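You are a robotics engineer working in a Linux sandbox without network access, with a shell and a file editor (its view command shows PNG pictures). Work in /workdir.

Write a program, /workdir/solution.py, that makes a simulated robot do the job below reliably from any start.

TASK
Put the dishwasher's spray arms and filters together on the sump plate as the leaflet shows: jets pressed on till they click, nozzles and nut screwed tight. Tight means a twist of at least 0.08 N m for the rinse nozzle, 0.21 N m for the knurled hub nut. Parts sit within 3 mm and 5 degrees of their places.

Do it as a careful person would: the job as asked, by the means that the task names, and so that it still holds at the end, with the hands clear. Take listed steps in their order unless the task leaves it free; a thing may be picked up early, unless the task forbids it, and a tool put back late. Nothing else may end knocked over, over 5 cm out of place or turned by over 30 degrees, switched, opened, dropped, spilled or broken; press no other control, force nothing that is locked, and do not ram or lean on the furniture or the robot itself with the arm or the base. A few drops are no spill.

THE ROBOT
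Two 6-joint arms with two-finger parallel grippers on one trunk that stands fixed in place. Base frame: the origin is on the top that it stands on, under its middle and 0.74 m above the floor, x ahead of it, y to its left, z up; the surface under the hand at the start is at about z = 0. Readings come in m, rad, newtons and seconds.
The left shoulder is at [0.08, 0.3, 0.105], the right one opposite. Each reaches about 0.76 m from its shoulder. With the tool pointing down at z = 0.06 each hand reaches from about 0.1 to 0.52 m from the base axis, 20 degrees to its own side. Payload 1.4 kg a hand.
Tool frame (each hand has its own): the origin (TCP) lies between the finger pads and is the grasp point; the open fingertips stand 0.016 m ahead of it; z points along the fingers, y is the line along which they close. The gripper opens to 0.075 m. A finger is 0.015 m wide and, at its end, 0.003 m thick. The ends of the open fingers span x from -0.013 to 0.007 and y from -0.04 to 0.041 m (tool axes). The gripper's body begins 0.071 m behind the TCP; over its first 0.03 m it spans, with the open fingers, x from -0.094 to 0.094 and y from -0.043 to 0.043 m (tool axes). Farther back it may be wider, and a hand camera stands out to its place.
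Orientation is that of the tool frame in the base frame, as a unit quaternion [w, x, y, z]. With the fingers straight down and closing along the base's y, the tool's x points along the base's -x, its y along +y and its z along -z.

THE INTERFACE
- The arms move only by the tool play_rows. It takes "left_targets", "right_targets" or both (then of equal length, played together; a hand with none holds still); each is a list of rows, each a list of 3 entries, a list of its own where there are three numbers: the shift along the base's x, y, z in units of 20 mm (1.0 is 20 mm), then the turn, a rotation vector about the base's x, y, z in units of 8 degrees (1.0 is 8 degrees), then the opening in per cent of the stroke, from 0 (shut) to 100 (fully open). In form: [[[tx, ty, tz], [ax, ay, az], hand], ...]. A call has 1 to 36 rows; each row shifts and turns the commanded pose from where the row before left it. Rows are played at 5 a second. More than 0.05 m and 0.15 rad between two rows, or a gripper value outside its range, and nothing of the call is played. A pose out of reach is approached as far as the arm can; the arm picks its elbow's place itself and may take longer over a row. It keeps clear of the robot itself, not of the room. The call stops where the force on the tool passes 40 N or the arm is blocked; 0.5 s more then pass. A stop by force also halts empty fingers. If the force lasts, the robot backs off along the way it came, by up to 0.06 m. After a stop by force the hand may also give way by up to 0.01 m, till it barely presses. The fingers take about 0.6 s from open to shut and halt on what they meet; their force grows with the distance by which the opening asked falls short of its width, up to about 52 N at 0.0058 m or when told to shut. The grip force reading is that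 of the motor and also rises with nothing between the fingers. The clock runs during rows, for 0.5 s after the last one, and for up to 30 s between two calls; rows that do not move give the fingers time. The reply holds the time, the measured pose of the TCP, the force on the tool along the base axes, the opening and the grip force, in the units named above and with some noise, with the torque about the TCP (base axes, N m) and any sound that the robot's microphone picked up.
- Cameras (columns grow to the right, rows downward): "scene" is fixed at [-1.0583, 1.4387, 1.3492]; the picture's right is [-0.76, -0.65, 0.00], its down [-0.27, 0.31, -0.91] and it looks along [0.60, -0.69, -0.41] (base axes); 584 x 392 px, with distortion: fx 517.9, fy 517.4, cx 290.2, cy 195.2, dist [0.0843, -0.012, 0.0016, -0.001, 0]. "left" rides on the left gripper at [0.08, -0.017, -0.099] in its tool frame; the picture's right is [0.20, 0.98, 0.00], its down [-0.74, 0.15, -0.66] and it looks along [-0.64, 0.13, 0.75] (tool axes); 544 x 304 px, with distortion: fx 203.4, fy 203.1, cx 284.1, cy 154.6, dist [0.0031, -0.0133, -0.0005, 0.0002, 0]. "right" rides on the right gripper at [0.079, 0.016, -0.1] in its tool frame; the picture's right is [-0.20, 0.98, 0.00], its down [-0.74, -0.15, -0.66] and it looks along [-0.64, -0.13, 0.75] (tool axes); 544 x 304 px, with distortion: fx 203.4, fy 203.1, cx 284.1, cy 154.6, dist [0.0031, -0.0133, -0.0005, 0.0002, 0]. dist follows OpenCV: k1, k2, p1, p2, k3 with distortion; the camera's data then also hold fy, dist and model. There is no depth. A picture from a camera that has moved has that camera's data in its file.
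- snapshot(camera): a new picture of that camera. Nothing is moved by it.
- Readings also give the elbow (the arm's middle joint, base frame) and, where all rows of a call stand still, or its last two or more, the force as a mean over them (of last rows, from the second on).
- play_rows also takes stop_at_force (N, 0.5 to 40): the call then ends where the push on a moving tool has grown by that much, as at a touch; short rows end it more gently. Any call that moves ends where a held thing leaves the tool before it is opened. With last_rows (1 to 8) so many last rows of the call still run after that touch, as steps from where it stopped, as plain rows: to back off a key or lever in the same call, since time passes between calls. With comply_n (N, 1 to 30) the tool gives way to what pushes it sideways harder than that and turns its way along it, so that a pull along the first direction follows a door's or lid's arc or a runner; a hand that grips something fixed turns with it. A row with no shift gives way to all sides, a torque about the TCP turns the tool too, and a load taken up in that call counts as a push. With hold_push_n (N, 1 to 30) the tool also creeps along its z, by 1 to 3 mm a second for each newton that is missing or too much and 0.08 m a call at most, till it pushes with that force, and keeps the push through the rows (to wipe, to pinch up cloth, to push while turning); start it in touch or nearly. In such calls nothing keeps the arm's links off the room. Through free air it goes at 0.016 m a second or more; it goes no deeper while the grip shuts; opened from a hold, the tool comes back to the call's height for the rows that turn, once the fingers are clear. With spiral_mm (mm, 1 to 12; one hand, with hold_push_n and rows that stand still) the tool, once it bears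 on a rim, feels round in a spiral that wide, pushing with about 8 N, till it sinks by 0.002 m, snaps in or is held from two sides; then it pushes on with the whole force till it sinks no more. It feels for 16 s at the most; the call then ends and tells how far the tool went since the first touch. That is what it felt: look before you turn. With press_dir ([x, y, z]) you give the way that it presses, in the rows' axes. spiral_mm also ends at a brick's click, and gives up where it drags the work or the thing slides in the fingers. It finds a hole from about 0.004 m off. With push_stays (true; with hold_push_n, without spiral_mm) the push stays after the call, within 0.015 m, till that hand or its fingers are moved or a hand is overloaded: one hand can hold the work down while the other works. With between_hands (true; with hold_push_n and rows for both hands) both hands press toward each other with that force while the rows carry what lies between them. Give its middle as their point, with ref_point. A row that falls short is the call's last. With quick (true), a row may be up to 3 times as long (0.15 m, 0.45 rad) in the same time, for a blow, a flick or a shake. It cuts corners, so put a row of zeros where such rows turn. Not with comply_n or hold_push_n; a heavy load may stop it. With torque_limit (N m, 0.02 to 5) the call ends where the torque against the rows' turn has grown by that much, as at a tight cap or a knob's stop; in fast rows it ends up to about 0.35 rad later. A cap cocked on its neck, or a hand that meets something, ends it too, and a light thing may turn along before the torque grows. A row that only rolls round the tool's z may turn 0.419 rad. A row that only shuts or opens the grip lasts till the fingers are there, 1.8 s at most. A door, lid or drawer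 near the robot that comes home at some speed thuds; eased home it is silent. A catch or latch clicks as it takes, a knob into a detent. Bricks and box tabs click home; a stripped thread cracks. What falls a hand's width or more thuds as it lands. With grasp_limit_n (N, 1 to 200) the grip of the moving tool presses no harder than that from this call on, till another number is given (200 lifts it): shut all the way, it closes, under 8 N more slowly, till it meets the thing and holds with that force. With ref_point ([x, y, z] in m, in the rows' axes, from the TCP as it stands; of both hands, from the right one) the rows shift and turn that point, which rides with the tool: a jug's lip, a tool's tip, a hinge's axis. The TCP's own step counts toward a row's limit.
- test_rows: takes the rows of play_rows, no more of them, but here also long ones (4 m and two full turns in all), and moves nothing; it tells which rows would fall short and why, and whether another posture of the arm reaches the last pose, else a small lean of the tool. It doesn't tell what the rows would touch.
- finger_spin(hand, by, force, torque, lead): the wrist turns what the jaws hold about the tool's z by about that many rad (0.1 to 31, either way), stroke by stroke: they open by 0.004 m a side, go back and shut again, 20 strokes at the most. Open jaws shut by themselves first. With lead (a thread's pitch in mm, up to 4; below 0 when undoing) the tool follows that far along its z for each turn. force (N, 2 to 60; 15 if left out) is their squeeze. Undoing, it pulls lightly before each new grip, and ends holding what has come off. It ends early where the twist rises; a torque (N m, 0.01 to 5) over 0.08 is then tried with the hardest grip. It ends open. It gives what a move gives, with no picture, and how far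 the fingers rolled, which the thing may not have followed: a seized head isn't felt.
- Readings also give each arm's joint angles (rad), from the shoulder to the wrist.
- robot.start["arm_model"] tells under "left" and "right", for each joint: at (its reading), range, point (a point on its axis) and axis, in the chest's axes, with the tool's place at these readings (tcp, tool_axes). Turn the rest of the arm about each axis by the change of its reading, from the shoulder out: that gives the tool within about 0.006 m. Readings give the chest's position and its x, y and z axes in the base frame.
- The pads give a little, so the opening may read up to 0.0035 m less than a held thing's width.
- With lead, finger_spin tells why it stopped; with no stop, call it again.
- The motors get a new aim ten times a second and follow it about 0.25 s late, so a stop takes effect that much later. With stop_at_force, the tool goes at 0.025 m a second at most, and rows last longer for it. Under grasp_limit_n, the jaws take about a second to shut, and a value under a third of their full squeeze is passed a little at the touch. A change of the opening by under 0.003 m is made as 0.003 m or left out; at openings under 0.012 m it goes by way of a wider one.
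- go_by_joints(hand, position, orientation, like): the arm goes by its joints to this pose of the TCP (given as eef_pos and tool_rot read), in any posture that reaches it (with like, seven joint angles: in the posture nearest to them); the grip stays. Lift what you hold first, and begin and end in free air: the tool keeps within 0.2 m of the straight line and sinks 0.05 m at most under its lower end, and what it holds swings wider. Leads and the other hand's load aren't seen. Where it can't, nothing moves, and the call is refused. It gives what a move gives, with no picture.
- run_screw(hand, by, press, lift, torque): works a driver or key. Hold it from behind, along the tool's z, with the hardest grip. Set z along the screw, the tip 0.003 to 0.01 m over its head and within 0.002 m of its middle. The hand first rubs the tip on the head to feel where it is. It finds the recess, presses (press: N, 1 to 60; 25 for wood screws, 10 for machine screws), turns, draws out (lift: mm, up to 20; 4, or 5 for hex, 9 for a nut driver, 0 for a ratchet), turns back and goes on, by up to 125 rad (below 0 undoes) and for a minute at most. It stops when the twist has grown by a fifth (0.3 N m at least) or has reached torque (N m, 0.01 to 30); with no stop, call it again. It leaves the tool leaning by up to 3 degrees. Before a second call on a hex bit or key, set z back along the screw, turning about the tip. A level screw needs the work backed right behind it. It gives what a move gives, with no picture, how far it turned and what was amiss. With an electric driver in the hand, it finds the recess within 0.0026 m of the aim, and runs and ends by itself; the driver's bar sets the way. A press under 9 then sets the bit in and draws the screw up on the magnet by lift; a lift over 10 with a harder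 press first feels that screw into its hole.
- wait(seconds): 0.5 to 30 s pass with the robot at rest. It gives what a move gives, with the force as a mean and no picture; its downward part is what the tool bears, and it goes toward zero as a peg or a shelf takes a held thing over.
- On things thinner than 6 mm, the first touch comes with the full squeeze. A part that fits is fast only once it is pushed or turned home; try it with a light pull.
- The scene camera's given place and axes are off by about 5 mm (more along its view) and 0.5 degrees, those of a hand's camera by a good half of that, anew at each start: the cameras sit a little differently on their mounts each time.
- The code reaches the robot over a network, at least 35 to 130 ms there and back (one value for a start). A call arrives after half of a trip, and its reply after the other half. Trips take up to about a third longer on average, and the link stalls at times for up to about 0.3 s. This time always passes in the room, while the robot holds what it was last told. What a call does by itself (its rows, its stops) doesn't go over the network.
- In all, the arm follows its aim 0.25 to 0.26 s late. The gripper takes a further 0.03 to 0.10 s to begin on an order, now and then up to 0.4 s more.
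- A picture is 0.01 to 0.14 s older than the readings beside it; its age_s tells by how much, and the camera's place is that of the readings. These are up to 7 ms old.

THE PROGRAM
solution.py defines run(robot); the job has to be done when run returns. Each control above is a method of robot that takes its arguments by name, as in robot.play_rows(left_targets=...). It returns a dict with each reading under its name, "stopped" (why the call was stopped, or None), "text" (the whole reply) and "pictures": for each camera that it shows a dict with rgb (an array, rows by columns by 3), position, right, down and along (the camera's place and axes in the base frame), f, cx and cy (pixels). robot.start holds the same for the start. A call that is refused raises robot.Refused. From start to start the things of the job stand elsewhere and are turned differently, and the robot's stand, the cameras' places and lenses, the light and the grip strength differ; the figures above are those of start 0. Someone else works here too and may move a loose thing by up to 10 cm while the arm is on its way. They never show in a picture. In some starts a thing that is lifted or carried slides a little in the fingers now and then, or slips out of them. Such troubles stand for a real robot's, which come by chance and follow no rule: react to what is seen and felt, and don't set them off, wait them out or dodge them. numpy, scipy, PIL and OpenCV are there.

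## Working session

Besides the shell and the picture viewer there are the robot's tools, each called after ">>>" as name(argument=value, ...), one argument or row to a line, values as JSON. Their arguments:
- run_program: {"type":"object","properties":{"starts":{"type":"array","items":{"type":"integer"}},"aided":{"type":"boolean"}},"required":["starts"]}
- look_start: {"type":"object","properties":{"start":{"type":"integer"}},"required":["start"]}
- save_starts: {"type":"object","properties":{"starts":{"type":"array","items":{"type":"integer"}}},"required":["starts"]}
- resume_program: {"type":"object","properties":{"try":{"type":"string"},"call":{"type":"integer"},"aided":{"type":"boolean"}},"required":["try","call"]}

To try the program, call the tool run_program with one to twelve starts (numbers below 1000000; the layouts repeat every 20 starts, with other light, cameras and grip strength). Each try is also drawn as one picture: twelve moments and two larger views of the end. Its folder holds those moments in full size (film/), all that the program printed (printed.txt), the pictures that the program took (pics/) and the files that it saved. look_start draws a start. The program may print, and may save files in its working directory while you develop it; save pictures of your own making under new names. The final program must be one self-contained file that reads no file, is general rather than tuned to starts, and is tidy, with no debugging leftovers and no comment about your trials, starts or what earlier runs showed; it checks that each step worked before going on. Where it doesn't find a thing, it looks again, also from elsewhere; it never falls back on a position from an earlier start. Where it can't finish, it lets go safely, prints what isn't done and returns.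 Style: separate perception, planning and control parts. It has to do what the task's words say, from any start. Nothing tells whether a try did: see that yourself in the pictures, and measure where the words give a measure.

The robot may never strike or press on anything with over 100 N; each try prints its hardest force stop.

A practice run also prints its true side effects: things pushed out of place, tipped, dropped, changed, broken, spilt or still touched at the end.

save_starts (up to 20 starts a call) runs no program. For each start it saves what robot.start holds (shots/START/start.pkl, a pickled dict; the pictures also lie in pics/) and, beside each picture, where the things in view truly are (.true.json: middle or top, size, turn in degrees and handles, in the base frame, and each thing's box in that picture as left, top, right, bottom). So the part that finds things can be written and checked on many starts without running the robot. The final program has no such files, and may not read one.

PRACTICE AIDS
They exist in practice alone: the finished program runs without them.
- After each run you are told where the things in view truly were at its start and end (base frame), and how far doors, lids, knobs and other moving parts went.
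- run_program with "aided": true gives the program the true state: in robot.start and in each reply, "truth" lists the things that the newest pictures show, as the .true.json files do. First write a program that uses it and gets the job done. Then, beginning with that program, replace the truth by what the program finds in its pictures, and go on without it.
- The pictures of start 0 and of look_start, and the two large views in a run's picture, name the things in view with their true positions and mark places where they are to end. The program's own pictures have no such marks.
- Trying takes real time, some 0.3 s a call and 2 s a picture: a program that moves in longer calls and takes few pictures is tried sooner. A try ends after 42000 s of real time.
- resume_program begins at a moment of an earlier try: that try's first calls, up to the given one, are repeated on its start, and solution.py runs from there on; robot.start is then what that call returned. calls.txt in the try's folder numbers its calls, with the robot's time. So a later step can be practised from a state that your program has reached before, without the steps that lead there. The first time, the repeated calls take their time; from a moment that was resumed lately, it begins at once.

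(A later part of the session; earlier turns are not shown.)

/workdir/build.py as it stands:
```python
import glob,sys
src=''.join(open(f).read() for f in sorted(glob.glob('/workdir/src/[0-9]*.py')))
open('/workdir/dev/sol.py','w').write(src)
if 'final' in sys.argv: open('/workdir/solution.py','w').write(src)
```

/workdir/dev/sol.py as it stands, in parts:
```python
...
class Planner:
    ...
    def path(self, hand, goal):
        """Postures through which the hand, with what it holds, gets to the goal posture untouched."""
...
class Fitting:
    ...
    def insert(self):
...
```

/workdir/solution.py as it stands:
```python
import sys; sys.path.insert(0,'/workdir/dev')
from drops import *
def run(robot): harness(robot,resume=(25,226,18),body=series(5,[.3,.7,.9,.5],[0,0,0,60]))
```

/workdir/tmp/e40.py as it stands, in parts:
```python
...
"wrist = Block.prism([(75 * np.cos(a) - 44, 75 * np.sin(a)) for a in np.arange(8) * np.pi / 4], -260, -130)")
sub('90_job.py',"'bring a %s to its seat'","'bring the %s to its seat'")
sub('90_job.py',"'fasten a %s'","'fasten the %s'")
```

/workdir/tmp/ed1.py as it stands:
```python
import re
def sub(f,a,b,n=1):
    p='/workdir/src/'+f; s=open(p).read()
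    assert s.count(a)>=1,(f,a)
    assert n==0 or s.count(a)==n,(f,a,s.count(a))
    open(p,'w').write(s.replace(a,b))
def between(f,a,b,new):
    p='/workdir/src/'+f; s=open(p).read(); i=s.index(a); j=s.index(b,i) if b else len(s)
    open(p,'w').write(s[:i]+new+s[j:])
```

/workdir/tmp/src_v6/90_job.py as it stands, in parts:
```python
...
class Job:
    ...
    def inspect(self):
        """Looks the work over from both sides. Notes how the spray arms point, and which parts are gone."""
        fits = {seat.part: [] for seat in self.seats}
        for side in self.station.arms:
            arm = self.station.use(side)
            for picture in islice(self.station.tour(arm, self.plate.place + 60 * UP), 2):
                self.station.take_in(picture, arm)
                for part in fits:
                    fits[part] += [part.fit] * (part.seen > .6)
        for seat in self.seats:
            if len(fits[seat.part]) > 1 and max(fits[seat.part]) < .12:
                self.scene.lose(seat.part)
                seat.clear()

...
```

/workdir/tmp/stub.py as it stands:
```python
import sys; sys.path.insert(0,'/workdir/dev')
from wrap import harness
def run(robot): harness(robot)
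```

```bash
cd /workdir && cat src/85_fitting.py src/70_control.py
```

```text
# ======================================================================== the job: fitting one part

class Moved(Trouble):
    """The plate is not where it was."""


class Fitting:
    """One hand takes one part, brings it to its seat and fastens it there."""

    AIMS = ((0, 0), (0, 0), (0, 0), (-1.5, 0), (1.5, 0), (0, 1.2), (0, -1.2), (-3, 0), (3, 0))     # ahead and aside
    SEEMS_NEARER = 1.4  # a small part's outline shows slightly too large

    def __init__(self, station, plan, seat):
        self.station, self.scene, self.arm = station, station.scene, station.use(plan.side)
        self.plan, self.part, self.seat, self.grip = plan, plan.part, seat, plan.grip
        self.clicks, self.ways_back = station.link.clicks, []

    @property
    def rise(self):
        """How far above its seat the part is."""
        return transform(inverse(self.seat.pose()), self.part.place)[2]

    @property
    def held(self):
        return self.part.parent is self.arm.hand.tool

    def _grasping(self, heading, rise=0.):
        return shifted(self.grip.tools(self.part.pose(), heading, self.plan.lean), rise * UP)

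    def _holding(self, rise, aim=(0, 0, 0)):
        """The tool's pose at which the part that it holds stands over its seat."""
        where = self.seat.pose() @ upright(*np.add(aim, rise * UP))
        turn = self.plan.fitting + self.plan.swing - heading_of(where @ inverse(self.part.local))
        turn -= wrap(turn, np.pi) * (self.part.shape in SPRAY_ARMS)
        return where @ upright(yaw=turn) @ inverse(self.part.local)

    def _look_at_seat(self):
        station, seat, picture = self.station, self.seat, self.station.look(self.arm)
        if not (station.shows_spray_arm(picture, self.arm, seat.carrier) if seat.carrier else
                station.shows(picture, self.arm, seat.on, SHIFTED)):
            raise Moved('the %s is not where it was' % seat.on.shape.name)
        return picture

    def _note_touch(self):
        """What the seat is on may have moved; a spray arm as far as the fingers have carried a part on it."""
        if self.seat.carrier:
            x, y, _ = transform(inverse(self.seat.on.pose()), transform(self.arm.tool, PAD))
            self.station.level(self.seat.carrier, np.arctan(y / x) * (self.part is self.seat.part))
        else:
            self.scene.loosen(self.seat.on, SHIFTED / 12)

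    def _check_part(self):
        """Makes sure that the part, and what stands around it, is where it was."""
        picture = self._look_at_seat() if self.part is self.seat.part else self.station.look(self.arm)
        near = [thing for thing in self.scene.things if thing.parent is None and thing.shape not in FLOORS
                and thing.seen > .75 and length(thing.place - self.part.place) < 110 and thing.fit < .1]
        for thing in dict.fromkeys([self.part] + near):
            if not self.station.shows(picture, self.arm, thing, SHIFTED):
                self.scene.lose(thing)
                raise Trouble('the %s is not where it was' % thing.shape.name)

    def _shut(self):
        self.arm.shut()
        if not -3 < self.arm.hand.gap - self.grip.width < 2.5:
            raise Trouble('the fingers did not get hold of the %s' % self.part.shape.name)

    def _look_at_grip(self):
        """Finds where the part is in the shut fingers. That it is midway between them tells how far away it is."""
        part, tool = self.part, self.arm.hand.tool
        self.scene.loosen(part, spread(1.5, (0, 0, 3 * bool(self.grip.period))))
        on_axis = transform(inverse(part.pose()), transform(tool.pose(), PAD)) * UP
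        aside = transform(inverse(tool.pose()) @ part.pose(), on_axis)[1]
        self.scene.constrain(tool, part, spread((99, .1, 99), 99), np.array([0, aside, 0, 0, 0, 0]))
        self.station.look(self.arm)

    def _deepen(self, distance):
        """Takes the held part to be so much farther from the camera than it seems."""
        part, camera = self.part, self.arm.hand.camera
        ray = transform(inverse(part.pose()), camera.place)
        part.local = part.local @ pose(place=-distance * ray / length(ray))
        self.scene.constrain(part, camera, spread(.4, 99))

    def take(self):
        arm, part = self.arm, self.part
        turn = self.plan.taking - yaw_of(part.pose())

        def grasp(rise=0.):
            return self._grasping(yaw_of(part.pose()) + turn if self.grip.period else self.plan.taking, rise)

        arm.open(self.grip.opening)
        self.station.go(arm, grasp(25 if part is self.seat.part else 30))
        self._check_part()
        if self.station.planner.clearance(arm.hand, grasp(1.5)[None], self.grip.opening, [part])[0] < -.5:
            raise Trouble('there is no room to take the %s' % part.shape.name)
        above = self.grip.depth(part.shape) + 5
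        arm.glide(grasp(above))
        self._check_part()
        arm.settle(grasp(above), 1.2, 3)
        if arm.glide(grasp())[2] > 7:
            raise Trouble('the fingers met something beside the %s' % part.shape.name)
        for again in (True, True, False):
            arm.settle(grasp(), .8, 4)
            self._shut()
            self._look_at_grip()
            if not again or length(transform(arm.tool, PAD) - transform(grasp(), PAD)) < 3:
                break
            arm.open(self.grip.opening)
        self.scene.reparent(part, arm.hand.tool)
        self._deepen(self.SEEMS_NEARER * (part.shape not in (CUP, PIPE)))
        self.ways_back = [arm.tool]

    def _allow_for_sliding(self, picture):
        self.scene.reconsider(picture, self.arm.hand, self.part, SLID, inverse(self.part.local) @ pose(place=PAD))

    def _check_approach(self):
        """Makes sure of the seat, and of how the part sits in the fingers."""
        if self.arm.hand.gap < self.grip.width - 4:
            raise Trouble('the %s slipped out of the fingers' % self.part.shape.name)
        self._allow_for_sliding(self._look_at_seat())

    def _felt_rise(self):
        """The rise of the part once it has been lowered. A spray arm may have given way under it."""
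        before = self.scene.remember()
        if self.seat.carrier:
            self.scene.loosen(self.seat.on, TIPPED)
            self.station.look(self.arm, 2)
        rise = self.rise
        self.scene.recall(before)
        return rise

    def _feel_round(self, rise, aim):
        angles = np.linspace(0, 4 * np.pi, 21)[1:]
        circle = np.minimum(angles / 3, 2.2)[:, None] * np.c_[np.cos(angles), np.sin(angles), 0 * angles]
        self.arm.follow([self._holding(rise, aim + step) for step in [*circle, circle[-1] / 2, np.zeros(3)]])

    def _hover(self, rise, aim):
        self.arm.glide(self._holding(rise, aim), 4.)
        for _ in range(1 + (self.part.shape is NOZZLE)):
            self.station.look(self.arm)
            self.arm.settle(self._holding(rise, aim), tries=5)

    def _start_thread(self):
        """Gives the part a short turn, so that its thread takes hold."""
        turns = np.linspace(0, -Thread.START, 7)[1:]
        self.arm.follow([turned(self._holding(self.seat.low), self.part.place, turn * UP) for turn in turns])
        self.seat.turned = Thread.START

    def _holds_against_pull(self):
        self.arm.relax()
        start = self.arm.tool
        self.arm.glide(shifted(start, 7 * UP), 3., free=False)
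        holds = (self.arm.tool - start)[2, 3] < 3.5
        if holds:
            self.arm.glide(start, 3., free=False)
        return holds

    def _pass(self, ledge):
        """Takes the part down past a ledge. Where it catches, that tells how far from the camera it truly is.

        The nut goes too short a way onto the spindle for that to show, so it is tried with a turn and a pull.
        """
        arm, seat = self.arm, self.seat
        below = max(ledge - 9, seat.low)
        for aim in self.AIMS:
            aim = rotation((self.plan.fitting + self.plan.swing - yaw_of(seat.pose())) * UP) @ [*aim, 0]
            self._hover(ledge + 3.5, aim)
            arm.glide(self._holding(below, aim), 3., free=False)
            caught_at = self._felt_rise()
            if caught_at > (ledge + below) / 2 or seat.shape is NUT:
                self._feel_round(below, aim)
            if seat.shape is NUT:
                self._start_thread()
                if self._holds_against_pull():
                    return
            elif caught_at < (ledge + below) / 2 or self._felt_rise() < (ledge + below) / 2:
                return
            arm.glide(self._holding(ledge + 6, aim), 3., free=False)
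            self._note_touch()
            self._check_approach()
            self._deepen(np.clip(caught_at - ledge, -3, 3))
        raise Trouble('the %s does not go onto its seat' % seat.shape.name)

    def insert(self):
        arm, seat = self.arm, self.seat
        arm.lift(28)
        self.station.go(arm, self._holding(seat.entry + 12))
        self._check_approach()
        for ledge in seat.ledges:
            self._pass(ledge)
        if seat.shape is NOZZLE:
            self._start_thread()
        elif seat.ledges[-1] - 9 > seat.low:
            arm.glide(self._holding(seat.low), 3., free=False)
            if self.rise > max(seat.low, 0) + 6:
                raise Trouble('the %s jams on its way down' % seat.shape.name)
        seat.part, seat.fastened = self.part, not seat.rest

    def press(self):
        """Presses a jet on until it clicks. The hand follows the wash arm, which tips under the push."""
        arm, level, support = self.arm, self._holding(self.seat.rest), self.seat.on.pose()
        outward = np.sign(self.seat.local[0, 3])
        tipped = turned(level, transform(support, [12 * outward, 0, 8.5]), 5.5 * DEG * outward * support[:3, 1])
        arm.glide(tipped, 3., free=False)
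        drift = np.zeros(3)
        for force in range(6, 37, 3):
            drift = drift * [1, 1, 0] + (transform(arm.tool, PAD) - transform(tipped, PAD)) * [-.5, -.5, 1]
            arm.follow([shifted(tipped, drift)], force)
            if self.station.link.clicks > self.clicks:
                break
        arm.follow([shifted(tipped, drift)], force / 2)
        arm.open(self.grip.width + 4)   # held any longer, the jet could be prised off again
        arm.glide(level, 4., free=False)
        if self.station.link.clicks <= self.clicks:
            raise Trouble('the wash jet did not click on')
        self.seat.fastened = True

    def _arc(self, start, end, step):
        """The tool's poses as it turns about the part, between two angles from the middle of its swing."""
        return [self._grasping(self.plan.fitting + angle)
                for angle in np.linspace(start, end, int(abs(end - start) / step) + 2)[1:]]

    @property
    def _angle(self):
        return wrap(heading_of(self.arm.tool) - self.plan.fitting)

    def _stroke(self, thread, friction):
        """Turns the part through one swing of the hand, and returns the twist if it has come tight."""
        arm, end = self.arm, -self.plan.swing
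        pace = 7.5 if self.seat.turned + 2.4 * self.plan.swing < thread.turn else 3.5
        for _ in range(8):
            try:
                arm.follow(self._arc(self._angle, end, pace * DEG), thread.push, torque_limit=thread.snug)
                return None
            except Snug:
                for count, goal in enumerate(self._arc(self._angle, end - 2 * DEG, thread.step)):
                    arm.follow([goal], thread.push)
                    twist = arm.twist - friction
                    if twist > thread.tight:
                        arm.relax()
                        return twist
                    if count > 4 and twist < thread.snug / 2:
                        break
                else:
                    return None
        return None

    def _carry_back(self, tolerance):
        """Turns a spray arm, by the part that the fingers hold on it, to where it should point."""
        angle = np.clip(self.seat.carrier.misalignment, -25 * DEG, 25 * DEG) if self.seat.carrier else 0
        if abs(angle) > tolerance:
            turns = np.linspace(0, angle, int(abs(angle) / (3 * DEG)) + 2)[1:]
            self.arm.follow([turned(self.arm.tool, self.seat.on.place, turn * UP) for turn in turns])
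            self._note_touch()

    def _regrip(self):
        """Grips the part by two flats as far back in the swing as possible, but not where it has just stopped."""
        arm, swing, stop = self.arm, self.plan.swing, self._angle
        angles = stop + np.arange(-2, 3) * 60 * DEG
        angles = angles[(angles < swing + 6 * DEG) & (angles > min(25 * DEG - swing, stop - DEG))]
        angle = swing if stop < 6 * DEG - swing else max(angles, key=lambda angle: (angle != stop, angle), default=stop)
        arm.open(self.grip.width + 9)
        arm.follow(self._arc(stop, angle, 8 * DEG), free=True)
        self._look_at_seat()
        arm.settle(self._grasping(self.plan.fitting + angle), 1.2, 2)
        self._shut()

    def screw(self):
        """Screws the part on stroke by stroke until it is tight, and returns the twist that it took.

        A finger that catches on something feels the same, so it has to stop at the same turn in a second grip.
        """
        arm, seat, thread = self.arm, self.seat, THREADS[self.part.shape]
        idle_twists = [.05]
        self._settle_on_seat()
        while seat.turned < 1.5 * thread.turn:
            self._carry_back(4 * DEG)
            start = self._angle
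            try:
                twist = self._stroke(thread, np.median(idle_twists))
            finally:
                seat.turned += start - self._angle
            self._note_touch()
            self._settle_on_seat()
            if twist:
                seat.stops = [stop for stop in seat.stops if abs(seat.turned - stop) < 30 * DEG] + [seat.turned]
                seat.fastened = len(seat.stops) > (1 if seat.turned > .85 * thread.turn else 2)
                self._carry_back(DEG)
                if seat.fastened:
                    return twist
                if len(seat.stops) > 1:
                    raise Trouble('the %s jams before it is home' % seat.shape.name)
            else:
                idle_twists.append(arm.twist)
            self._regrip()
        raise Trouble('the %s does not come tight' % seat.shape.name)

    def _settle_on_seat(self):
        """From now on the part, which the fingers are around, is taken to ride on its seat."""
        share = self.seat.turned / THREADS[self.part.shape].turn if self.part.shape in THREADS else 0
        rise = self.seat.rest * max(1 - share, 0) * (not self.seat.fastened)
        yaw = heading_of(self.arm.tool) if self.part.shape is NOZZLE else yaw_of(self.part.pose())
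        yaw = wrap(yaw - yaw_of(self.seat.pose()), self.part.shape.period or 2 * np.pi)
        self.scene.put(self.part, self.seat.on, self.seat.local @ upright(z=rise, yaw=yaw),
                       spread((.3, .3, .5), (.7, .7, 4 * bool(self.grip.period))))

    def let_go(self):
        """Opens the fingers and lifts them clear."""
        self.arm.relax()
        self.arm.open(max(self.grip.width + 9, self.arm.opening))
        if self.part is self.seat.part:
            if self.held:
                self._settle_on_seat()
            self._note_touch()
            self.arm.lift(max(self.seat.entry + 8 - max(self.seat.low, 0), 25))
        else:
            if self.held:
                self.scene.lose(self.part)
            self.arm.lift(28)

    def confirm(self):
        """Makes sure that the part sits in its place."""
        picture = self.station.look(self.arm, 2)
        if self.seat.carrier:
            self.station.shows_spray_arm(picture, self.arm, self.seat.carrier)
        elif self.part.shape is not NUT:
            self.scene.reconsider(picture, self.arm.hand, self.part, spread((2, 2, 5), (4, 4, 4)))
            miss = inverse(self.seat.pose()) @ self.part.pose()
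            if length(miss[:3, 3]) > 3.5 or tilt_of(miss) > 7 * DEG:
                self.seat.clear()
                self.scene.reparent(self.part, None)
                raise Trouble('the %s does not sit right' % self.part.shape.name)

    def hand_over(self):
        """Passes a spray arm that is held upside down to the other hand, which takes it from its upper side."""
        station, part, giver, taker = self.station, self.part, self.arm, self.station.other(self.arm.side)
        giver.lift(28)
        for giving, hold in islice(station.planner.handovers(giver.hand, taker.hand, part), 6):
            if giver.hand.gap > self.grip.width - 4 and station.tries_to_go(giver, giving):
                break
        else:
            return

        def grasp(back=0.):
            return part.pose() @ hold @ pose(place=-back * UP)

        taker.open(taker.STROKE)
        station.go(taker, grasp(60))
        self.scene.loosen(part, spread(3, 2))
        for back in (35, 15, 0):
            station.look(taker, 3)
            taker.glide(grasp(back))
        taker.settle(grasp(), 1.5, 3)
        taker.shut()
        if abs(taker.hand.gap - GRIPS[part.shape].width) < 4:
            self.arm, self.grip, self.ways_back = taker, GRIPS[part.shape], []
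            self.scene.reparent(part, taker.hand.tool)
        idle = station.other(self.arm.side)
        idle.open(idle.STROKE)
        idle.glide(idle.tool @ pose(place=-45 * UP), free=False)
        station.park(idle)

    def set_down(self):
        """Stands a part that is still held, and not on its seat, on a free spot or else where it came from."""
        arm, part = self.arm, self.part
        if not self.held or part is self.seat.part:
            return
        on_seat = length(part.place[:2] - self.seat.pose()[:2, 3]) < 15
        arm.shut()
        arm.lift(max(self.seat.entry + 12 - self.rise, 0) if on_seat else 28)
        self._allow_for_sliding(self.station.look(arm))
        for goal in [*self.station.planner.set_downs(arm.hand, part, self.grip.width + 9)[:4], *self.ways_back]:
            if arm.hand.gap > self.grip.width - 4 and self.station.tries_to_go(arm, shifted(goal, 28 * UP)):
                self.station.look(arm)
                arm.glide(shifted(goal, -2 * UP), 4., free=False)
                return

    def leave(self):
        try:
            self.set_down()
        finally:
            self.let_go()


# ======================================================================== control

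class Link:
    """The robot's interface. Every reading that comes back is passed on to the scene."""

    def __init__(self, robot, scene):
        self.robot, self.scene, self.reply, self.clicks = robot, scene, None, 0
        self._take(robot.start)

    def _take(self, reply):
        self.reply = reply
        self.clicks += ('heard: snap' in reply['text']) - ('heard: pop' in reply['text'])
        for side, hand in self.scene.hands.items():
            hand.follow(hand.kinematics.read(reply, side), 1000 * reply[side + '_finger_gap'])

    def play(self, side, rows, **options):
        """Plays rows on one arm, and returns why they were cut short, if they were."""
        try:
            self._take(self.robot.play_rows(**{side + '_targets': rows}, **options))
        except self.robot.Refused as refusal:
            return 'was refused: %s' % refusal
        return self.reply['stopped']

    def picture(self, side):
        return Picture(self.robot.snapshot(camera=side)['pictures'][side])


class Snug(Trouble):
    """A turn ended early because the twist against it rose."""


class Friction:
    """Learns how far each joint trails its command, and how far the command lies from where it is thought to."""

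    def __init__(self):
        self.lags = np.array([4.5, 7, 6, 4, 4, 4]) / 1000
        self.covariance = np.diag(np.r_[spread(2, .3), np.full(6, 1.5e-3)] ** 2)

    def expect(self, posture, commands):
        """Where the joints come to rest, and which way each last slid."""
        ways = np.zeros(6)
        for command in commands:
            reached = posture.clip(command - self.lags, command + self.lags)
            ways, posture = np.where(reached == posture, ways, np.sign(reached - posture)), reached
        return posture, ways

    def doubt(self, deviation):
        self.covariance += np.diag(np.r_[deviation, np.full(6, 1.5e-4)] ** 2)

    def learn(self, jacobian, ways, miss):
        """Takes in by how much the joints missed, and returns the error of the commanded pose."""
        rows = np.hstack([np.linalg.inv(jacobian), -np.diag(ways)]) * np.abs(ways)[:, None]
        expected = rows @ self.covariance @ rows.T + np.eye(6) * 1.8e-3 ** 2
        surprise = max(1, (miss * np.abs(ways)) @ np.linalg.solve(expected, miss * np.abs(ways)) / 16)
        gain = self.covariance @ rows.T @ np.linalg.inv(expected) / surprise
        self.covariance -= gain @ rows @ self.covariance
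        change = gain @ miss
        self.lags = (self.lags + change[6:]).clip(.001, .016)
        return change[:3], change[3:6]


class Arm:
    """Moves one soft arm, leading each joint by as much as its friction holds it back."""

    STIFFNESS = np.array([80, 80, 80, 10, 10, 10]) * 1000     # in newton millimetres a radian
    STROKE = 75.

    def __init__(self, link, side):
        self.link, self.side, self.hand = link, side, link.scene.hands[side]
        self.kinematics, self.friction = self.hand.kinematics, Friction()
        self.command, self.opening = self.kinematics.tool(self.posture), self.STROKE

    @property
    def posture(self):
        return self.hand.joints.posture

    @property
    def tool(self):
        return self.hand.tool.pose()

    @property
    def twist(self):
        """The torque against turning clockwise about the upright axis, in newton metres."""
        return self.link.reply[self.side + '_torque'][2]

    def _send(self, commands, **options):
        """Plays a row, or as many as it takes, for each commanded pose."""
        rows = []
        for command in commands:
            shift, turn = difference(command, self.command)
            count = int(max(length(shift) / 48, length(turn) / .145)) + 1
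            rows += count * [[(shift / count / 20).tolist(), (turn / count / (8 * DEG)).tolist(),
                              self.opening / self.STROKE * 100]]
            self.command = command
        for first in range(0, len(rows), 36):
            stop = self.link.play(self.side, rows[first:first + 36], **options)
            if stop:
                self.command = self.kinematics.tool(self.posture)
                self.friction.doubt(spread(3, .5))
                raise (Snug if 'torque grew' in stop else Trouble)('the %s arm %s' % (self.side, stop))
        for metres, radians in re.findall(r'short by ([\d.]+) m and ([\d.]+) rad', self.link.reply['text'])[-1:]:
            shift, turn = difference(self.kinematics.tool(self.posture), self.command)
            self.command = moved(self.command, shift * (float(metres) > .001), turn * (float(radians) > .01))
            self.friction.doubt(spread(3, 1))

    def play(self, postures, free=True, **options):
        """Commands these postures, and returns how far the tool ends from where friction alone would leave it."""
        expected, ways = self.friction.expect(self.posture, postures)
        self.friction.doubt(spread(1, .1) * np.sqrt(.02 + length(expected - self.posture)))
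        self._send(list(self.kinematics.tool(np.array(postures))), **options)
        reached = self.kinematics.tool(self.posture)
        if free:
            jacobian = self.kinematics.jacobian(self.posture, reached[:3, 3])
            self.command = moved(self.command, *self.friction.learn(jacobian, ways, self.posture - expected))
        return reached[:3, 3] - self.kinematics.tool(expected)[:3, 3]

    def _led(self, posture, start):
        return posture + self.friction.lags * np.clip((posture - start) / .0015, -1, 1)

    def travel(self, postures, stride=35.):
        """Passes through the postures and eases into the last."""
        commands = [self.posture]
        for posture in postures:
            start, end = commands[-1], self._led(posture, commands[-1])
            tools = self.kinematics.tool(np.linspace(start, end, 9))
            shift = length(np.diff(tools[:, :3, 3], axis=0)).max() * 8
            turn = length(rotation_vector(tools[1:, :3, :3] @ np.swapaxes(tools[:-1, :3, :3], 1, 2))).max() * 8
            commands += list(np.linspace(start, end, int(max(shift / stride, turn / .125)) + 2)[1:])
        last, before = commands.pop(), commands[-1]
        self.play(commands[1:] + [before + share * (last - before) for share in (.65, .92, 1)])

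    def posture_for(self, goal, near):
        """The readings for a goal, or for nearly that pose if it lies just beyond a joint's limit."""
        posture, margin = self.hand.posture_for(goal, near)
        if margin < -4 * DEG:
            raise Trouble('the %s arm cannot reach far enough' % self.side)
        return posture.clip(*(self.kinematics.limits + np.array([.6, -.6]) * DEG).T)

    def follow(self, goals, force=0., free=False, **options):
        """Takes the tool through these poses, a row for each, while its pads push down with the force."""
        postures = [self.posture] + [self.posture_for(goal, self.posture) for goal in goals]
        commands = []
        for i, posture in enumerate(postures[1:]):
            true = posture + self.hand.joints.offsets
            jacobian = self.kinematics.jacobian(true, transform(self.kinematics.tool(true), PAD))
            commands.append(self._led(posture, postures[max(0, i - 2)]) - force * jacobian[2] / self.STIFFNESS)
        return self.play(commands + commands[-1:], free, **options)

    def glide(self, goal, stride=8., free=True, **options):
        """Moves the tool straight to the goal; returns the miss as `play` does."""
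        start = self.tool
        shift, turn = difference(goal, start)
        shares = np.linspace(0, 1, int(max(length(shift) / stride, length(turn) / .1)) + 2)[1:]
        return self.follow([moved(start, share * shift, share * turn) for share in shares], free=free, **options)

    def settle(self, goal, tolerance=.4, tries=6, free=True):
        """Brings the pads to within the tolerance of the goal, sideways, and about twice that in height."""
        for _ in range(tries):
            miss = transform(self.tool, PAD) - transform(goal, PAD)
            if length(miss * [1, 1, .4]) < tolerance and length(difference(goal, self.tool)[1]) < 1.5 * tolerance * DEG:
                break
            self.glide(goal, free=free)

    def open(self, gap):
        self.opening = min(gap, self.STROKE)
        self._send([self.command] * 2)

    def shut(self):
        self.opening = 0.
        self._send([self.command] * 3)

    def relax(self):
        """Stops pressing on whatever the tool touches."""
        self.play([self.posture] * 2, free=False)

    def lift(self, height):
        """Rises straight up by the height, or by as much of it as the arm can reach."""
        goals = np.array([shifted(self.tool, share * height * UP) for share in (1, .8, .6, .4, .2)])
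        margins = self.hand.posture_for(goals, np.tile(self.posture, (len(goals), 1)))[1]
        for goal in goals[margins > -2 * DEG][:1]:
            self.glide(goal, 12., free=False)
```

```bash
cd /workdir && python3 build.py && cp tmp/stub.py solution.py && python3 -c "
import sys; sys.path.insert(0,'dev'); import sol; print('ok')"
```

```text
ok
```

>>> run_program(
  starts=[20,21,22,23,30,37],
  aided=true,
)

```text
start 20: the program crashed; ended at 2258 s after 1310 calls; force stops 0; side effects: none; picture: runs/035_start20/film.png
truly, at the start (base frame, m): sump plate middle [0.335, -0.058, 0.07], turned -91.0 degrees; filter cup middle [0.45, 0.295, 0.025], turned -90.0 degrees; filter cup middle [0.445, -0.385, 0.025], turned -90.0 degrees; overflow pipe middle [0.445, -0.452, 0.051], turned -90.0 degrees; bearing bush middle [0.388, 0.318, 0.01], turned -90.0 degrees; wash arm middle [0.35, 0.178, 0.017], turned 0.0 degrees; spacer sleeve middle [0.388, 0.258, 0.016], turned -90.0 degrees; rinse arm middle [0.35, -0.315, 0.015], turned 0.0 degrees; top collar middle [0.36, -0.392, 0.008], turned -90.0 degrees; knurled hub nut middle [0.36, -0.454, 0.012], turned -90.0 degrees; wash jet middle [0.242, 0.32, 0.013], turned -90.0 degrees; wash jet middle [0.242, 0.265, 0.013], turned -90.0 degrees; wash jet middle [0.288, 0.32, 0.013], turned -90.0 degrees; wash jet middle [0.288, 0.265, 0.013], turned -90.0 degrees; wash jet middle [0.334, 0.32, 0.013], turned -90.0 degrees; wash jet middle [0.334, 0.265, 0.013], turned -90.0 degrees
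truly, at the end (base frame, m): sump plate middle [0.335, -0.058, 0.07], turned -91.0 degrees; filter cup middle [0.3, 0.015, 0.029], turned -84.0 degrees; filter cup middle [0.298, -0.129, 0.029], turned 1.0 degrees; overflow pipe middle [0.39, -0.19, 0.055], turned -51.0 degrees; bearing bush middle [0.335, -0.057, 0.058], turned -148.0 degrees; wash arm middle [0.335, -0.058, 0.077], turned -94.0 degrees; spacer sleeve middle [0.335, -0.058, 0.094], turned -118.0 degrees; rinse arm middle [0.335, -0.058, 0.117], turned 33.0 degrees; top collar middle [0.336, -0.058, 0.125], turned -30.0 degrees; knurled hub nut middle [0.335, -0.058, 0.137], turned -5.0 degrees; wash jet middle [0.342, 0.053, 0.09], turned -170.0 degrees; wash jet middle [0.33, -0.136, 0.09], turned -179.0 degrees; wash jet middle [0.338, -0.013, 0.09], turned -136.0 degrees; wash jet middle [0.34, 0.02, 0.09], turned -130.0 degrees; wash jet middle [0.332, -0.103, 0.09], turned -156.0 degrees; wash jet middle [0.328, -0.169, 0.09], turned -153.0 degrees
Trying again, because the right arm stopped in row 5 (right hand): the held thing left the tool; the commanded pose is now the measured one.
The rinse nozzle is tight at 0.19 N m.
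The rinse nozzle is tight at 0.34 N m.
The rinse nozzle is tight at 0.20 N m.
The rinse nozzle is tight at 0.19 N m.
The knurled hub nut is tight at 0.37 N m.
Traceback (most recent call last):
  File "solution.py", line 3, in run
    def run(robot): harness(robot)
                    ~~~~~~~^^^^^^^
  File "/workdir/dev/wrap.py", line 95, in harness
    sol.run(rec)
    ~~~~~~~^^^^^
  File "/workdir/dev/sol.py", line 2339, in run
    job.assemble()
    ~~~~~~~~~~~~^^
  File "/workdir/dev/sol.py", line 2319, in assemble
    self.inspect()
    ~~~~~~~~~~~~^^
  File "/workdir/dev/wrap.py", line 25, in f
    try: r=f0(self,*a,**k)
           ~~^^^^^^^^^^^^^
  File "/workdir/dev/sol.py", line 2305, in inspect
    fits[part] += [part.fit] * (part.seen > .6)
                  ~~~~~~~~~~~^~~~~~~~~~~~~~~~~~
TypeError: can't multiply sequence by non-int of type 'numpy.bool'

start 21: the program crashed; ended at 2030 s after 1256 calls; force stops 0; side effects: none; picture: runs/035_start21/film.png
truly, at the start (base frame, m): sump plate middle [0.32, -0.02, 0.07], turned -90.0 degrees; filter cup middle [0.45, 0.345, 0.025], turned -90.0 degrees; filter cup middle [0.445, -0.335, 0.025], turned -90.0 degrees; overflow pipe middle [0.445, -0.402, 0.051], turned -90.0 degrees; bearing bush middle [0.388, 0.368, 0.01], turned -90.0 degrees; wash arm middle [0.35, 0.228, 0.017], turned 0.0 degrees; spacer sleeve middle [0.377, 0.276, 0.016], turned 1.0 degrees; rinse arm middle [0.35, -0.265, 0.015], turned 0.0 degrees; top collar middle [0.342, -0.317, 0.008], turned -54.0 degrees; knurled hub nut middle [0.36, -0.404, 0.012], turned -90.0 degrees; wash jet middle [0.242, 0.37, 0.013], turned -90.0 degrees; wash jet middle [0.288, 0.37, 0.013], turned -90.0 degrees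; wash jet middle [0.288, 0.315, 0.013], turned -90.0 degrees; wash jet middle [0.334, 0.37, 0.013], turned -90.0 degrees; wash jet middle [0.334, 0.315, 0.013], turned -90.0 degrees; rinse nozzle middle [0.3, -0.342, 0.013], turned -90.0 degrees
truly, at the end (base frame, m): sump plate middle [0.32, -0.02, 0.07], turned -90.0 degrees; filter cup middle [0.284, 0.053, 0.029], turned -101.0 degrees; filter cup middle [0.284, -0.092, 0.029], turned -80.0 degrees; overflow pipe middle [0.377, -0.152, 0.055], turned -37.0 degrees; bearing bush middle [0.32, -0.02, 0.058], turned -151.0 degrees; wash arm middle [0.32, -0.02, 0.077], turned -89.0 degrees; spacer sleeve middle [0.32, -0.02, 0.094], turned -32.0 degrees; rinse arm middle [0.32, -0.02, 0.117], turned 34.0 degrees; top collar middle [0.32, -0.02, 0.125], turned -10.0 degrees; knurled hub nut middle [0.32, -0.02, 0.137], turned -13.0 degrees; wash jet middle [0.319, 0.025, 0.09], turned -174.0 degrees; wash jet middle [0.318, 0.091, 0.09], turned -167.0 degrees; wash jet middle [0.319, 0.058, 0.09], turned -138.0 degrees; rinse nozzle middle [0.232, -0.08, 0.128], turned 42.0 degrees; rinse nozzle middle [0.407, 0.04, 0.128], turned 33.0 degrees; rinse nozzle middle [0.368, 0.013, 0.128], turned -30.0 degrees
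The rinse nozzle is tight at 0.20 N m.
The rinse nozzle is tight at 0.21 N m.
The rinse nozzle is tight at 0.20 N m.
The rinse nozzle is tight at 0.26 N m.
The knurled hub nut is tight at 0.38 N m.
Traceback (most recent call last):
  File "solution.py", line 3, in run
    def run(robot): harness(robot)
                    ~~~~~~~^^^^^^^
  File "/workdir/dev/wrap.py", line 95, in harness
    sol.run(rec)
    ~~~~~~~^^^^^
  File "/workdir/dev/sol.py", line 2339, in run
    job.assemble()
    ~~~~~~~~~~~~^^
  File "/workdir/dev/sol.py", line 2319, in assemble
    self.inspect()
    ~~~~~~~~~~~~^^
  File "/workdir/dev/wrap.py", line 25, in f
    try: r=f0(self,*a,**k)
           ~~^^^^^^^^^^^^^
  File "/workdir/dev/sol.py", line 2305, in inspect
    fits[part] += [part.fit] * (part.seen > .6)
                  ~~~~~~~~~~~^~~~~~~~~~~~~~~~~~
TypeError: can't multiply sequence by non-int of type 'numpy.bool'

start 22: the program crashed; ended at 2138 s after 1275 calls; force stops 0; side effects: none; picture: runs/035_start22/film.png
truly, at the start (base frame, m): sump plate middle [0.338, -0.08, 0.07], turned -95.0 degrees; filter cup middle [0.45, 0.295, 0.025], turned -90.0 degrees; filter cup middle [0.445, -0.385, 0.025], turned -90.0 degrees; overflow pipe middle [0.445, -0.452, 0.051], turned -90.0 degrees; bearing bush middle [0.388, 0.318, 0.01], turned -90.0 degrees; wash arm middle [0.35, 0.178, 0.017], turned 0.0 degrees; spacer sleeve middle [0.31, 0.223, 0.016], turned 85.0 degrees; rinse arm middle [0.35, -0.315, 0.015], turned 0.0 degrees; top collar middle [0.353, -0.372, 0.008], turned -25.0 degrees; knurled hub nut middle [0.36, -0.454, 0.012], turned -90.0 degrees; wash jet middle [0.242, 0.32, 0.013], turned -90.0 degrees; wash jet middle [0.288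, 0.32, 0.013], turned -90.0 degrees; wash jet middle [0.288, 0.265, 0.013], turned -90.0 degrees; wash jet middle [0.334, 0.32, 0.013], turned -90.0 degrees; wash jet middle [0.339, 0.289, 0.013], turned 82.0 degrees; rinse nozzle middle [0.3, -0.392, 0.013], turned -90.0 degrees
truly, at the end (base frame, m): sump plate middle [0.338, -0.08, 0.07], turned -95.0 degrees; filter cup middle [0.295, -0.148, 0.029], turned -134.0 degrees; filter cup middle [0.308, -0.006, 0.029], turned -34.0 degrees; overflow pipe middle [0.383, -0.217, 0.055], turned -41.0 degrees; bearing bush middle [0.338, -0.08, 0.058], turned -139.0 degrees; wash arm middle [0.337, -0.081, 0.077], turned -98.0 degrees; spacer sleeve middle [0.337, -0.081, 0.094], turned 79.0 degrees; rinse arm middle [0.338, -0.08, 0.117], turned 30.0 degrees; top collar middle [0.338, -0.08, 0.125], turned 30.0 degrees; knurled hub nut middle [0.338, -0.08, 0.137], turned -19.0 degrees; wash jet middle [0.348, -0.004, 0.09], turned -174.0 degrees; wash jet middle [0.323, -0.191, 0.09], turned -135.0 degrees; wash jet middle [0.352, 0.029, 0.09], turned -132.0 degrees; wash jet middle [0.344, -0.036, 0.09], turned -118.0 degrees; rinse nozzle middle [0.287, -0.109, 0.128], turned -30.0 degrees; rinse nozzle middle [0.246, -0.133, 0.128], turned 33.0 degrees
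The rinse nozzle is tight at 0.21 N m.
The rinse nozzle is tight at 0.35 N m.
The rinse nozzle is tight at 0.24 N m.
The rinse nozzle is tight at 0.26 N m.
The knurled hub nut is tight at 0.35 N m.
Traceback (most recent call last):
  File "solution.py", line 3, in run
    def run(robot): harness(robot)
                    ~~~~~~~^^^^^^^
  File "/workdir/dev/wrap.py", line 95, in harness
    sol.run(rec)
    ~~~~~~~^^^^^
  File "/workdir/dev/sol.py", line 2339, in run
    job.assemble()
    ~~~~~~~~~~~~^^
  File "/workdir/dev/sol.py", line 2319, in assemble
    self.inspect()
    ~~~~~~~~~~~~^^
  File "/workdir/dev/wrap.py", line 25, in f
    try: r=f0(self,*a,**k)
           ~~^^^^^^^^^^^^^
  File "/workdir/dev/sol.py", line 2305, in inspect
    fits[part] += [part.fit] * (part.seen > .6)
                  ~~~~~~~~~~~^~~~~~~~~~~~~~~~~~
TypeError: can't multiply sequence by non-int of type 'numpy.bool'

start 23: the program crashed; ended at 2141 s after 1253 calls; force stops 0; side effects: none; picture: runs/035_start23/film.png
truly, at the start (base frame, m): sump plate middle [0.332, -0.01, 0.07], turned -90.0 degrees; filter cup middle [0.45, 0.345, 0.025], turned -90.0 degrees; filter cup middle [0.445, -0.335, 0.025], turned -90.0 degrees; overflow pipe middle [0.445, -0.402, 0.051], turned -90.0 degrees; bearing bush middle [0.388, 0.368, 0.01], turned -90.0 degrees; wash arm middle [0.35, 0.228, 0.017], turned 0.0 degrees; spacer sleeve middle [0.386, 0.289, 0.016], turned 28.0 degrees; rinse arm middle [0.35, -0.265, 0.015], turned 0.0 degrees; top collar middle [0.36, -0.342, 0.008], turned -90.0 degrees; knurled hub nut middle [0.36, -0.404, 0.012], turned -90.0 degrees; wash jet middle [0.242, 0.37, 0.013], turned -90.0 degrees; wash jet middle [0.242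, 0.315, 0.013], turned -90.0 degrees; wash jet middle [0.288, 0.37, 0.013], turned -90.0 degrees; wash jet middle [0.288, 0.315, 0.013], turned -90.0 degrees; wash jet middle [0.334, 0.37, 0.013], turned -90.0 degrees; wash jet middle [0.334, 0.315, 0.013], turned -90.0 degrees
truly, at the end (base frame, m): sump plate middle [0.332, -0.01, 0.07], turned -90.0 degrees; filter cup middle [0.296, 0.062, 0.029], turned -102.0 degrees; filter cup middle [0.295, -0.083, 0.029], turned -89.0 degrees; overflow pipe middle [0.388, -0.142, 0.055], turned -52.0 degrees; bearing bush middle [0.331, -0.01, 0.058], turned -157.0 degrees; wash arm middle [0.331, -0.011, 0.077], turned -94.0 degrees; spacer sleeve middle [0.332, -0.01, 0.094], turned -21.0 degrees; rinse arm middle [0.332, -0.01, 0.117], turned 32.0 degrees; top collar middle [0.332, -0.011, 0.125], turned -45.0 degrees; knurled hub nut middle [0.332, -0.01, 0.137], turned -6.0 degrees; wash jet middle [0.335, 0.034, 0.09], turned -178.0 degrees; wash jet middle [0.337, 0.067, 0.09], turned -173.0 degrees; wash jet middle [0.323, -0.121, 0.09], turned -175.0 degrees; wash jet middle [0.34, 0.1, 0.09], turned -153.0 degrees; wash jet middle [0.325, -0.088, 0.09], turned -137.0 degrees; rinse nozzle middle [0.381, 0.021, 0.128], turned 29.0 degrees
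The rinse nozzle is tight at 0.22 N m.
The rinse nozzle is tight at 0.29 N m.
The rinse nozzle is tight at 0.19 N m.
The rinse nozzle is tight at 0.25 N m.
The knurled hub nut is tight at 0.35 N m.
Traceback (most recent call last):
  File "solution.py", line 3, in run
    def run(robot): harness(robot)
                    ~~~~~~~^^^^^^^
  File "/workdir/dev/wrap.py", line 95, in harness
    sol.run(rec)
    ~~~~~~~^^^^^
  File "/workdir/dev/sol.py", line 2339, in run
    job.assemble()
    ~~~~~~~~~~~~^^
  File "/workdir/dev/sol.py", line 2319, in assemble
    self.inspect()
    ~~~~~~~~~~~~^^
  File "/workdir/dev/wrap.py", line 25, in f
    try: r=f0(self,*a,**k)
           ~~^^^^^^^^^^^^^
  File "/workdir/dev/sol.py", line 2305, in inspect
    fits[part] += [part.fit] * (part.seen > .6)
                  ~~~~~~~~~~~^~~~~~~~~~~~~~~~~~
TypeError: can't multiply sequence by non-int of type 'numpy.bool'

start 30: the program crashed; ended at 2139 s after 1309 calls; force stops 0; side effects: none; picture: runs/035_start30/film.png
truly, at the start (base frame, m): sump plate middle [0.286, -0.155, 0.07], turned -92.0 degrees; filter cup middle [0.411, 0.202, 0.025], turned -91.0 degrees; filter cup middle [0.392, -0.478, 0.025], turned -91.0 degrees; overflow pipe middle [0.39, -0.545, 0.051], turned -91.0 degrees; bearing bush middle [0.349, 0.226, 0.01], turned -91.0 degrees; wash arm middle [0.308, 0.087, 0.017], turned -1.0 degrees; spacer sleeve middle [0.344, 0.147, 0.016], turned -76.0 degrees; rinse arm middle [0.298, -0.406, 0.015], turned -1.0 degrees; top collar middle [0.337, -0.501, 0.008], turned -174.0 degrees; knurled hub nut middle [0.305, -0.545, 0.012], turned -91.0 degrees; wash jet middle [0.203, 0.231, 0.013], turned -91.0 degrees; wash jet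 middle [0.202, 0.176, 0.013], turned -91.0 degrees; wash jet middle [0.249, 0.23, 0.013], turned -91.0 degrees; wash jet middle [0.248, 0.175, 0.013], turned -91.0 degrees; wash jet middle [0.295, 0.229, 0.013], turned -91.0 degrees; wash jet middle [0.294, 0.174, 0.013], turned -91.0 degrees
truly, at the end (base frame, m): sump plate middle [0.286, -0.155, 0.07], turned -92.0 degrees; filter cup middle [0.248, -0.226, 0.029], turned -131.0 degrees; filter cup middle [0.253, -0.082, 0.029], turned 1.0 degrees; overflow pipe middle [0.339, -0.288, 0.055], turned -50.0 degrees; wash arm middle [0.286, -0.155, 0.077], turned 87.0 degrees; spacer sleeve middle [0.285, -0.155, 0.094], turned -103.0 degrees; rinse arm middle [0.286, -0.155, 0.117], turned 33.0 degrees; top collar middle [0.286, -0.155, 0.125], turned -100.0 degrees; knurled hub nut middle [0.286, -0.155, 0.137], turned 4.0 degrees; wash jet middle [0.282, -0.233, 0.09], turned -168.0 degrees; wash jet middle [0.288, -0.111, 0.09], turned -153.0 degrees; wash jet middle [0.292, -0.045, 0.09], turned -152.0 degrees; wash jet middle [0.29, -0.078, 0.09], turned -117.0 degrees; wash jet middle [0.283, -0.2, 0.09], turned -169.0 degrees; wash jet middle [0.28, -0.266, 0.09], turned -141.0 degrees; rinse nozzle middle [0.237, -0.186, 0.128], turned 19.0 degrees
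Trying again, because the bearing bush does not sit right.
The rinse nozzle is tight at 0.20 N m.
The rinse nozzle is tight at 0.21 N m.
The rinse nozzle is tight at 0.21 N m.
The rinse nozzle is tight at 0.25 N m.
The knurled hub nut is tight at 0.35 N m.
Traceback (most recent call last):
  File "solution.py", line 3, in run
    def run(robot): harness(robot)
                    ~~~~~~~^^^^^^^
  File "/workdir/dev/wrap.py", line 95, in harness
    sol.run(rec)
    ~~~~~~~^^^^^
  File "/workdir/dev/sol.py", line 2339, in run
    job.assemble()
    ~~~~~~~~~~~~^^
  File "/workdir/dev/sol.py", line 2319, in assemble
    self.inspect()
    ~~~~~~~~~~~~^^
  File "/workdir/dev/wrap.py", line 25, in f
    try: r=f0(self,*a,**k)
           ~~^^^^^^^^^^^^^
  File "/workdir/dev/sol.py", line 2305, in inspect
    fits[part] += [part.fit] * (part.seen > .6)
                  ~~~~~~~~~~~^~~~~~~~~~~~~~~~~~
TypeError: can't multiply sequence by non-int of type 'numpy.bool'

start 37: the program crashed; ended at 2104 s after 1222 calls; force stops 0; side effects: none; picture: runs/035_start37/film.png
truly, at the start (base frame, m): sump plate middle [0.337, -0.11, 0.07], turned -89.0 degrees; filter cup middle [0.453, 0.251, 0.025], turned -90.0 degrees; filter cup middle [0.445, -0.429, 0.025], turned -90.0 degrees; overflow pipe middle [0.445, -0.496, 0.051], turned -90.0 degrees; bearing bush middle [0.391, 0.274, 0.01], turned -90.0 degrees; wash arm middle [0.352, 0.135, 0.017], turned 0.0 degrees; spacer sleeve middle [0.391, 0.214, 0.016], turned -90.0 degrees; rinse arm middle [0.35, -0.358, 0.015], turned 0.0 degrees; top collar middle [0.36, -0.435, 0.008], turned -90.0 degrees; knurled hub nut middle [0.36, -0.497, 0.012], turned -90.0 degrees; wash jet middle [0.245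, 0.277, 0.013], turned -90.0 degrees; wash jet middle [0.244, 0.222, 0.013], turned -90.0 degrees; wash jet middle [0.291, 0.277, 0.013], turned -90.0 degrees; wash jet middle [0.29, 0.222, 0.013], turned -90.0 degrees; wash jet middle [0.337, 0.277, 0.013], turned -90.0 degrees; wash jet middle [0.361, 0.178, 0.013], turned -60.0 degrees
truly, at the end (base frame, m): sump plate middle [0.337, -0.11, 0.07], turned -89.0 degrees; filter cup middle [0.302, -0.183, 0.029], turned -128.0 degrees; filter cup middle [0.3, -0.039, 0.029], turned -5.0 degrees; overflow pipe middle [0.396, -0.24, 0.055], turned -50.0 degrees; wash arm middle [0.337, -0.109, 0.077], turned -92.0 degrees; spacer sleeve middle [0.337, -0.109, 0.094], turned -134.0 degrees; rinse arm middle [0.337, -0.109, 0.117], turned 35.0 degrees; top collar middle [0.337, -0.109, 0.125], turned -31.0 degrees; knurled hub nut middle [0.337, -0.11, 0.137], turned -14.0 degrees; wash jet middle [0.339, -0.031, 0.09], turned -152.0 degrees; wash jet middle [0.34, 0.002, 0.09], turned -121.0 degrees; wash jet middle [0.338, -0.064, 0.09], turned -156.0 degrees; wash jet middle [0.334, -0.22, 0.09], turned -120.0 degrees; rinse nozzle middle [0.424, -0.048, 0.128], turned 22.0 degrees; rinse nozzle middle [0.25, -0.17, 0.128], turned 22.0 degrees; rinse nozzle middle [0.385, -0.076, 0.128], turned 20.0 degrees
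Trying again, because the filter cup is not where it was.
The rinse nozzle is tight at 0.22 N m.
The rinse nozzle is tight at 0.34 N m.
The rinse nozzle is tight at 0.25 N m.
The rinse nozzle is tight at 0.20 N m.
The knurled hub nut is tight at 0.36 N m.
Traceback (most recent call last):
  File "solution.py", line 3, in run
    def run(robot): harness(robot)
                    ~~~~~~~^^^^^^^
  File "/workdir/dev/wrap.py", line 95, in harness
    sol.run(rec)
    ~~~~~~~^^^^^
  File "/workdir/dev/sol.py", line 2339, in run
    job.assemble()
    ~~~~~~~~~~~~^^
  File "/workdir/dev/sol.py", line 2319, in assemble
    self.inspect()
    ~~~~~~~~~~~~^^
  File "/workdir/dev/wrap.py", line 25, in f
    try: r=f0(self,*a,**k)
           ~~^^^^^^^^^^^^^
  File "/workdir/dev/sol.py", line 2305, in inspect
    fits[part] += [part.fit] * (part.seen > .6)
                  ~~~~~~~~~~~^~~~~~~~~~~~~~~~~~
TypeError: can't multiply sequence by non-int of type 'numpy.bool'
```

```bash
cd /workdir && ls runs | tail -8 && cd tmp && cat > e_b.py <<'EOF'
from ed1 import *
sub('90_job.py',"""                for part in fits:
                    fits[part] += [part.fit] * (part.seen > .6)
""","""                for part in (part for part in fits if part.seen > .6):
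                    fits[part].append(part.fit)
""")
EOF
grep -n "part.seen > .6" ../src/90_job.py; python3 e_b.py; cd .. && python3 build.py; grep -n "\] \* (\|) \* (" src/*.py | grep -n "\[" | cut -c1-170; cat tmp/tr.py
```

```text
033_start18
034_start18
035_start20
035_start21
035_start22
035_start23
035_start30
035_start37
169:                    fits[part] += [part.fit] * (part.seen > .6)
3:src/30_picture.py:98:        return places[best] * (peak[best] > 0), peak[best]
5:src/50_finder.py:52:        swing = (bearings[:-1] - bearings[-1]) * (not large)
6:src/50_finder.py:61:        size = np.array([1, 1, 0, bool(shape.period or tilt_of(where) > .1) / span]) * (4 if span > self.LARGE else 1.5)
7:src/50_finder.py:84:            patch = transform(rest, shape.patch[::2]) * (UP if period > 2 else 1)
9:src/60_planner.py:217:            slants = np.arccos(np.clip(-tools[:, :3, 2] @ where[:3, 2], -1, 1)) * (not upturned(part))
13:src/90_job.py:152:            play = np.sign(angle) * (cage - grip.width) / 2.5 / abs(plan.part.local[0, 3])
"""tr.py run [starts]: the unusual lines of the traces"""
import sys,glob,re
run=int(sys.argv[1]); ds=sorted(glob.glob('/workdir/runs/%03d_*'%run),key=lambda d:int(d.split('start')[-1]))
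for d in ds:
    s=d.split('start')[-1]
    if sys.argv[2:] and s not in sys.argv[2:]: continue
    print('== start',s); step=''; last=''; n=0; feel=0; aims=0; out=[]
    for l in open(d+'/trace.txt'):
        l=l.rstrip()
        m=re.search(r'STEP (\d+)',l)
        if m: step=m[1]; aims=0
        if ' aim ' in l: aims+=1
        if 'feel round' in l and step!='18': feel+=1
        key=re.sub(r'^\[.*?\]','',l)
        if re.search("TROUBLE|CRASH|STOP|thud|crack|lowered False|spray scan|reconsidered|'grip', 'grip'|END|inspected|nudged|identify [34] ",l) or 'robot:' in l and 'snap' not in l:
            if key==last: continue
            last=key; l=re.sub(r' +',' ',l); l=re.sub(r'; the commanded pose.*','',l); l=re.sub(r'\(true.*?yaw (\S+) tilt (\S+)\)',r'(y\1 t\2)',l); l=re.sub(r' \d+s\]',']',l)
            print('s'+step,l[:135])
    print('   feels',feel)
```

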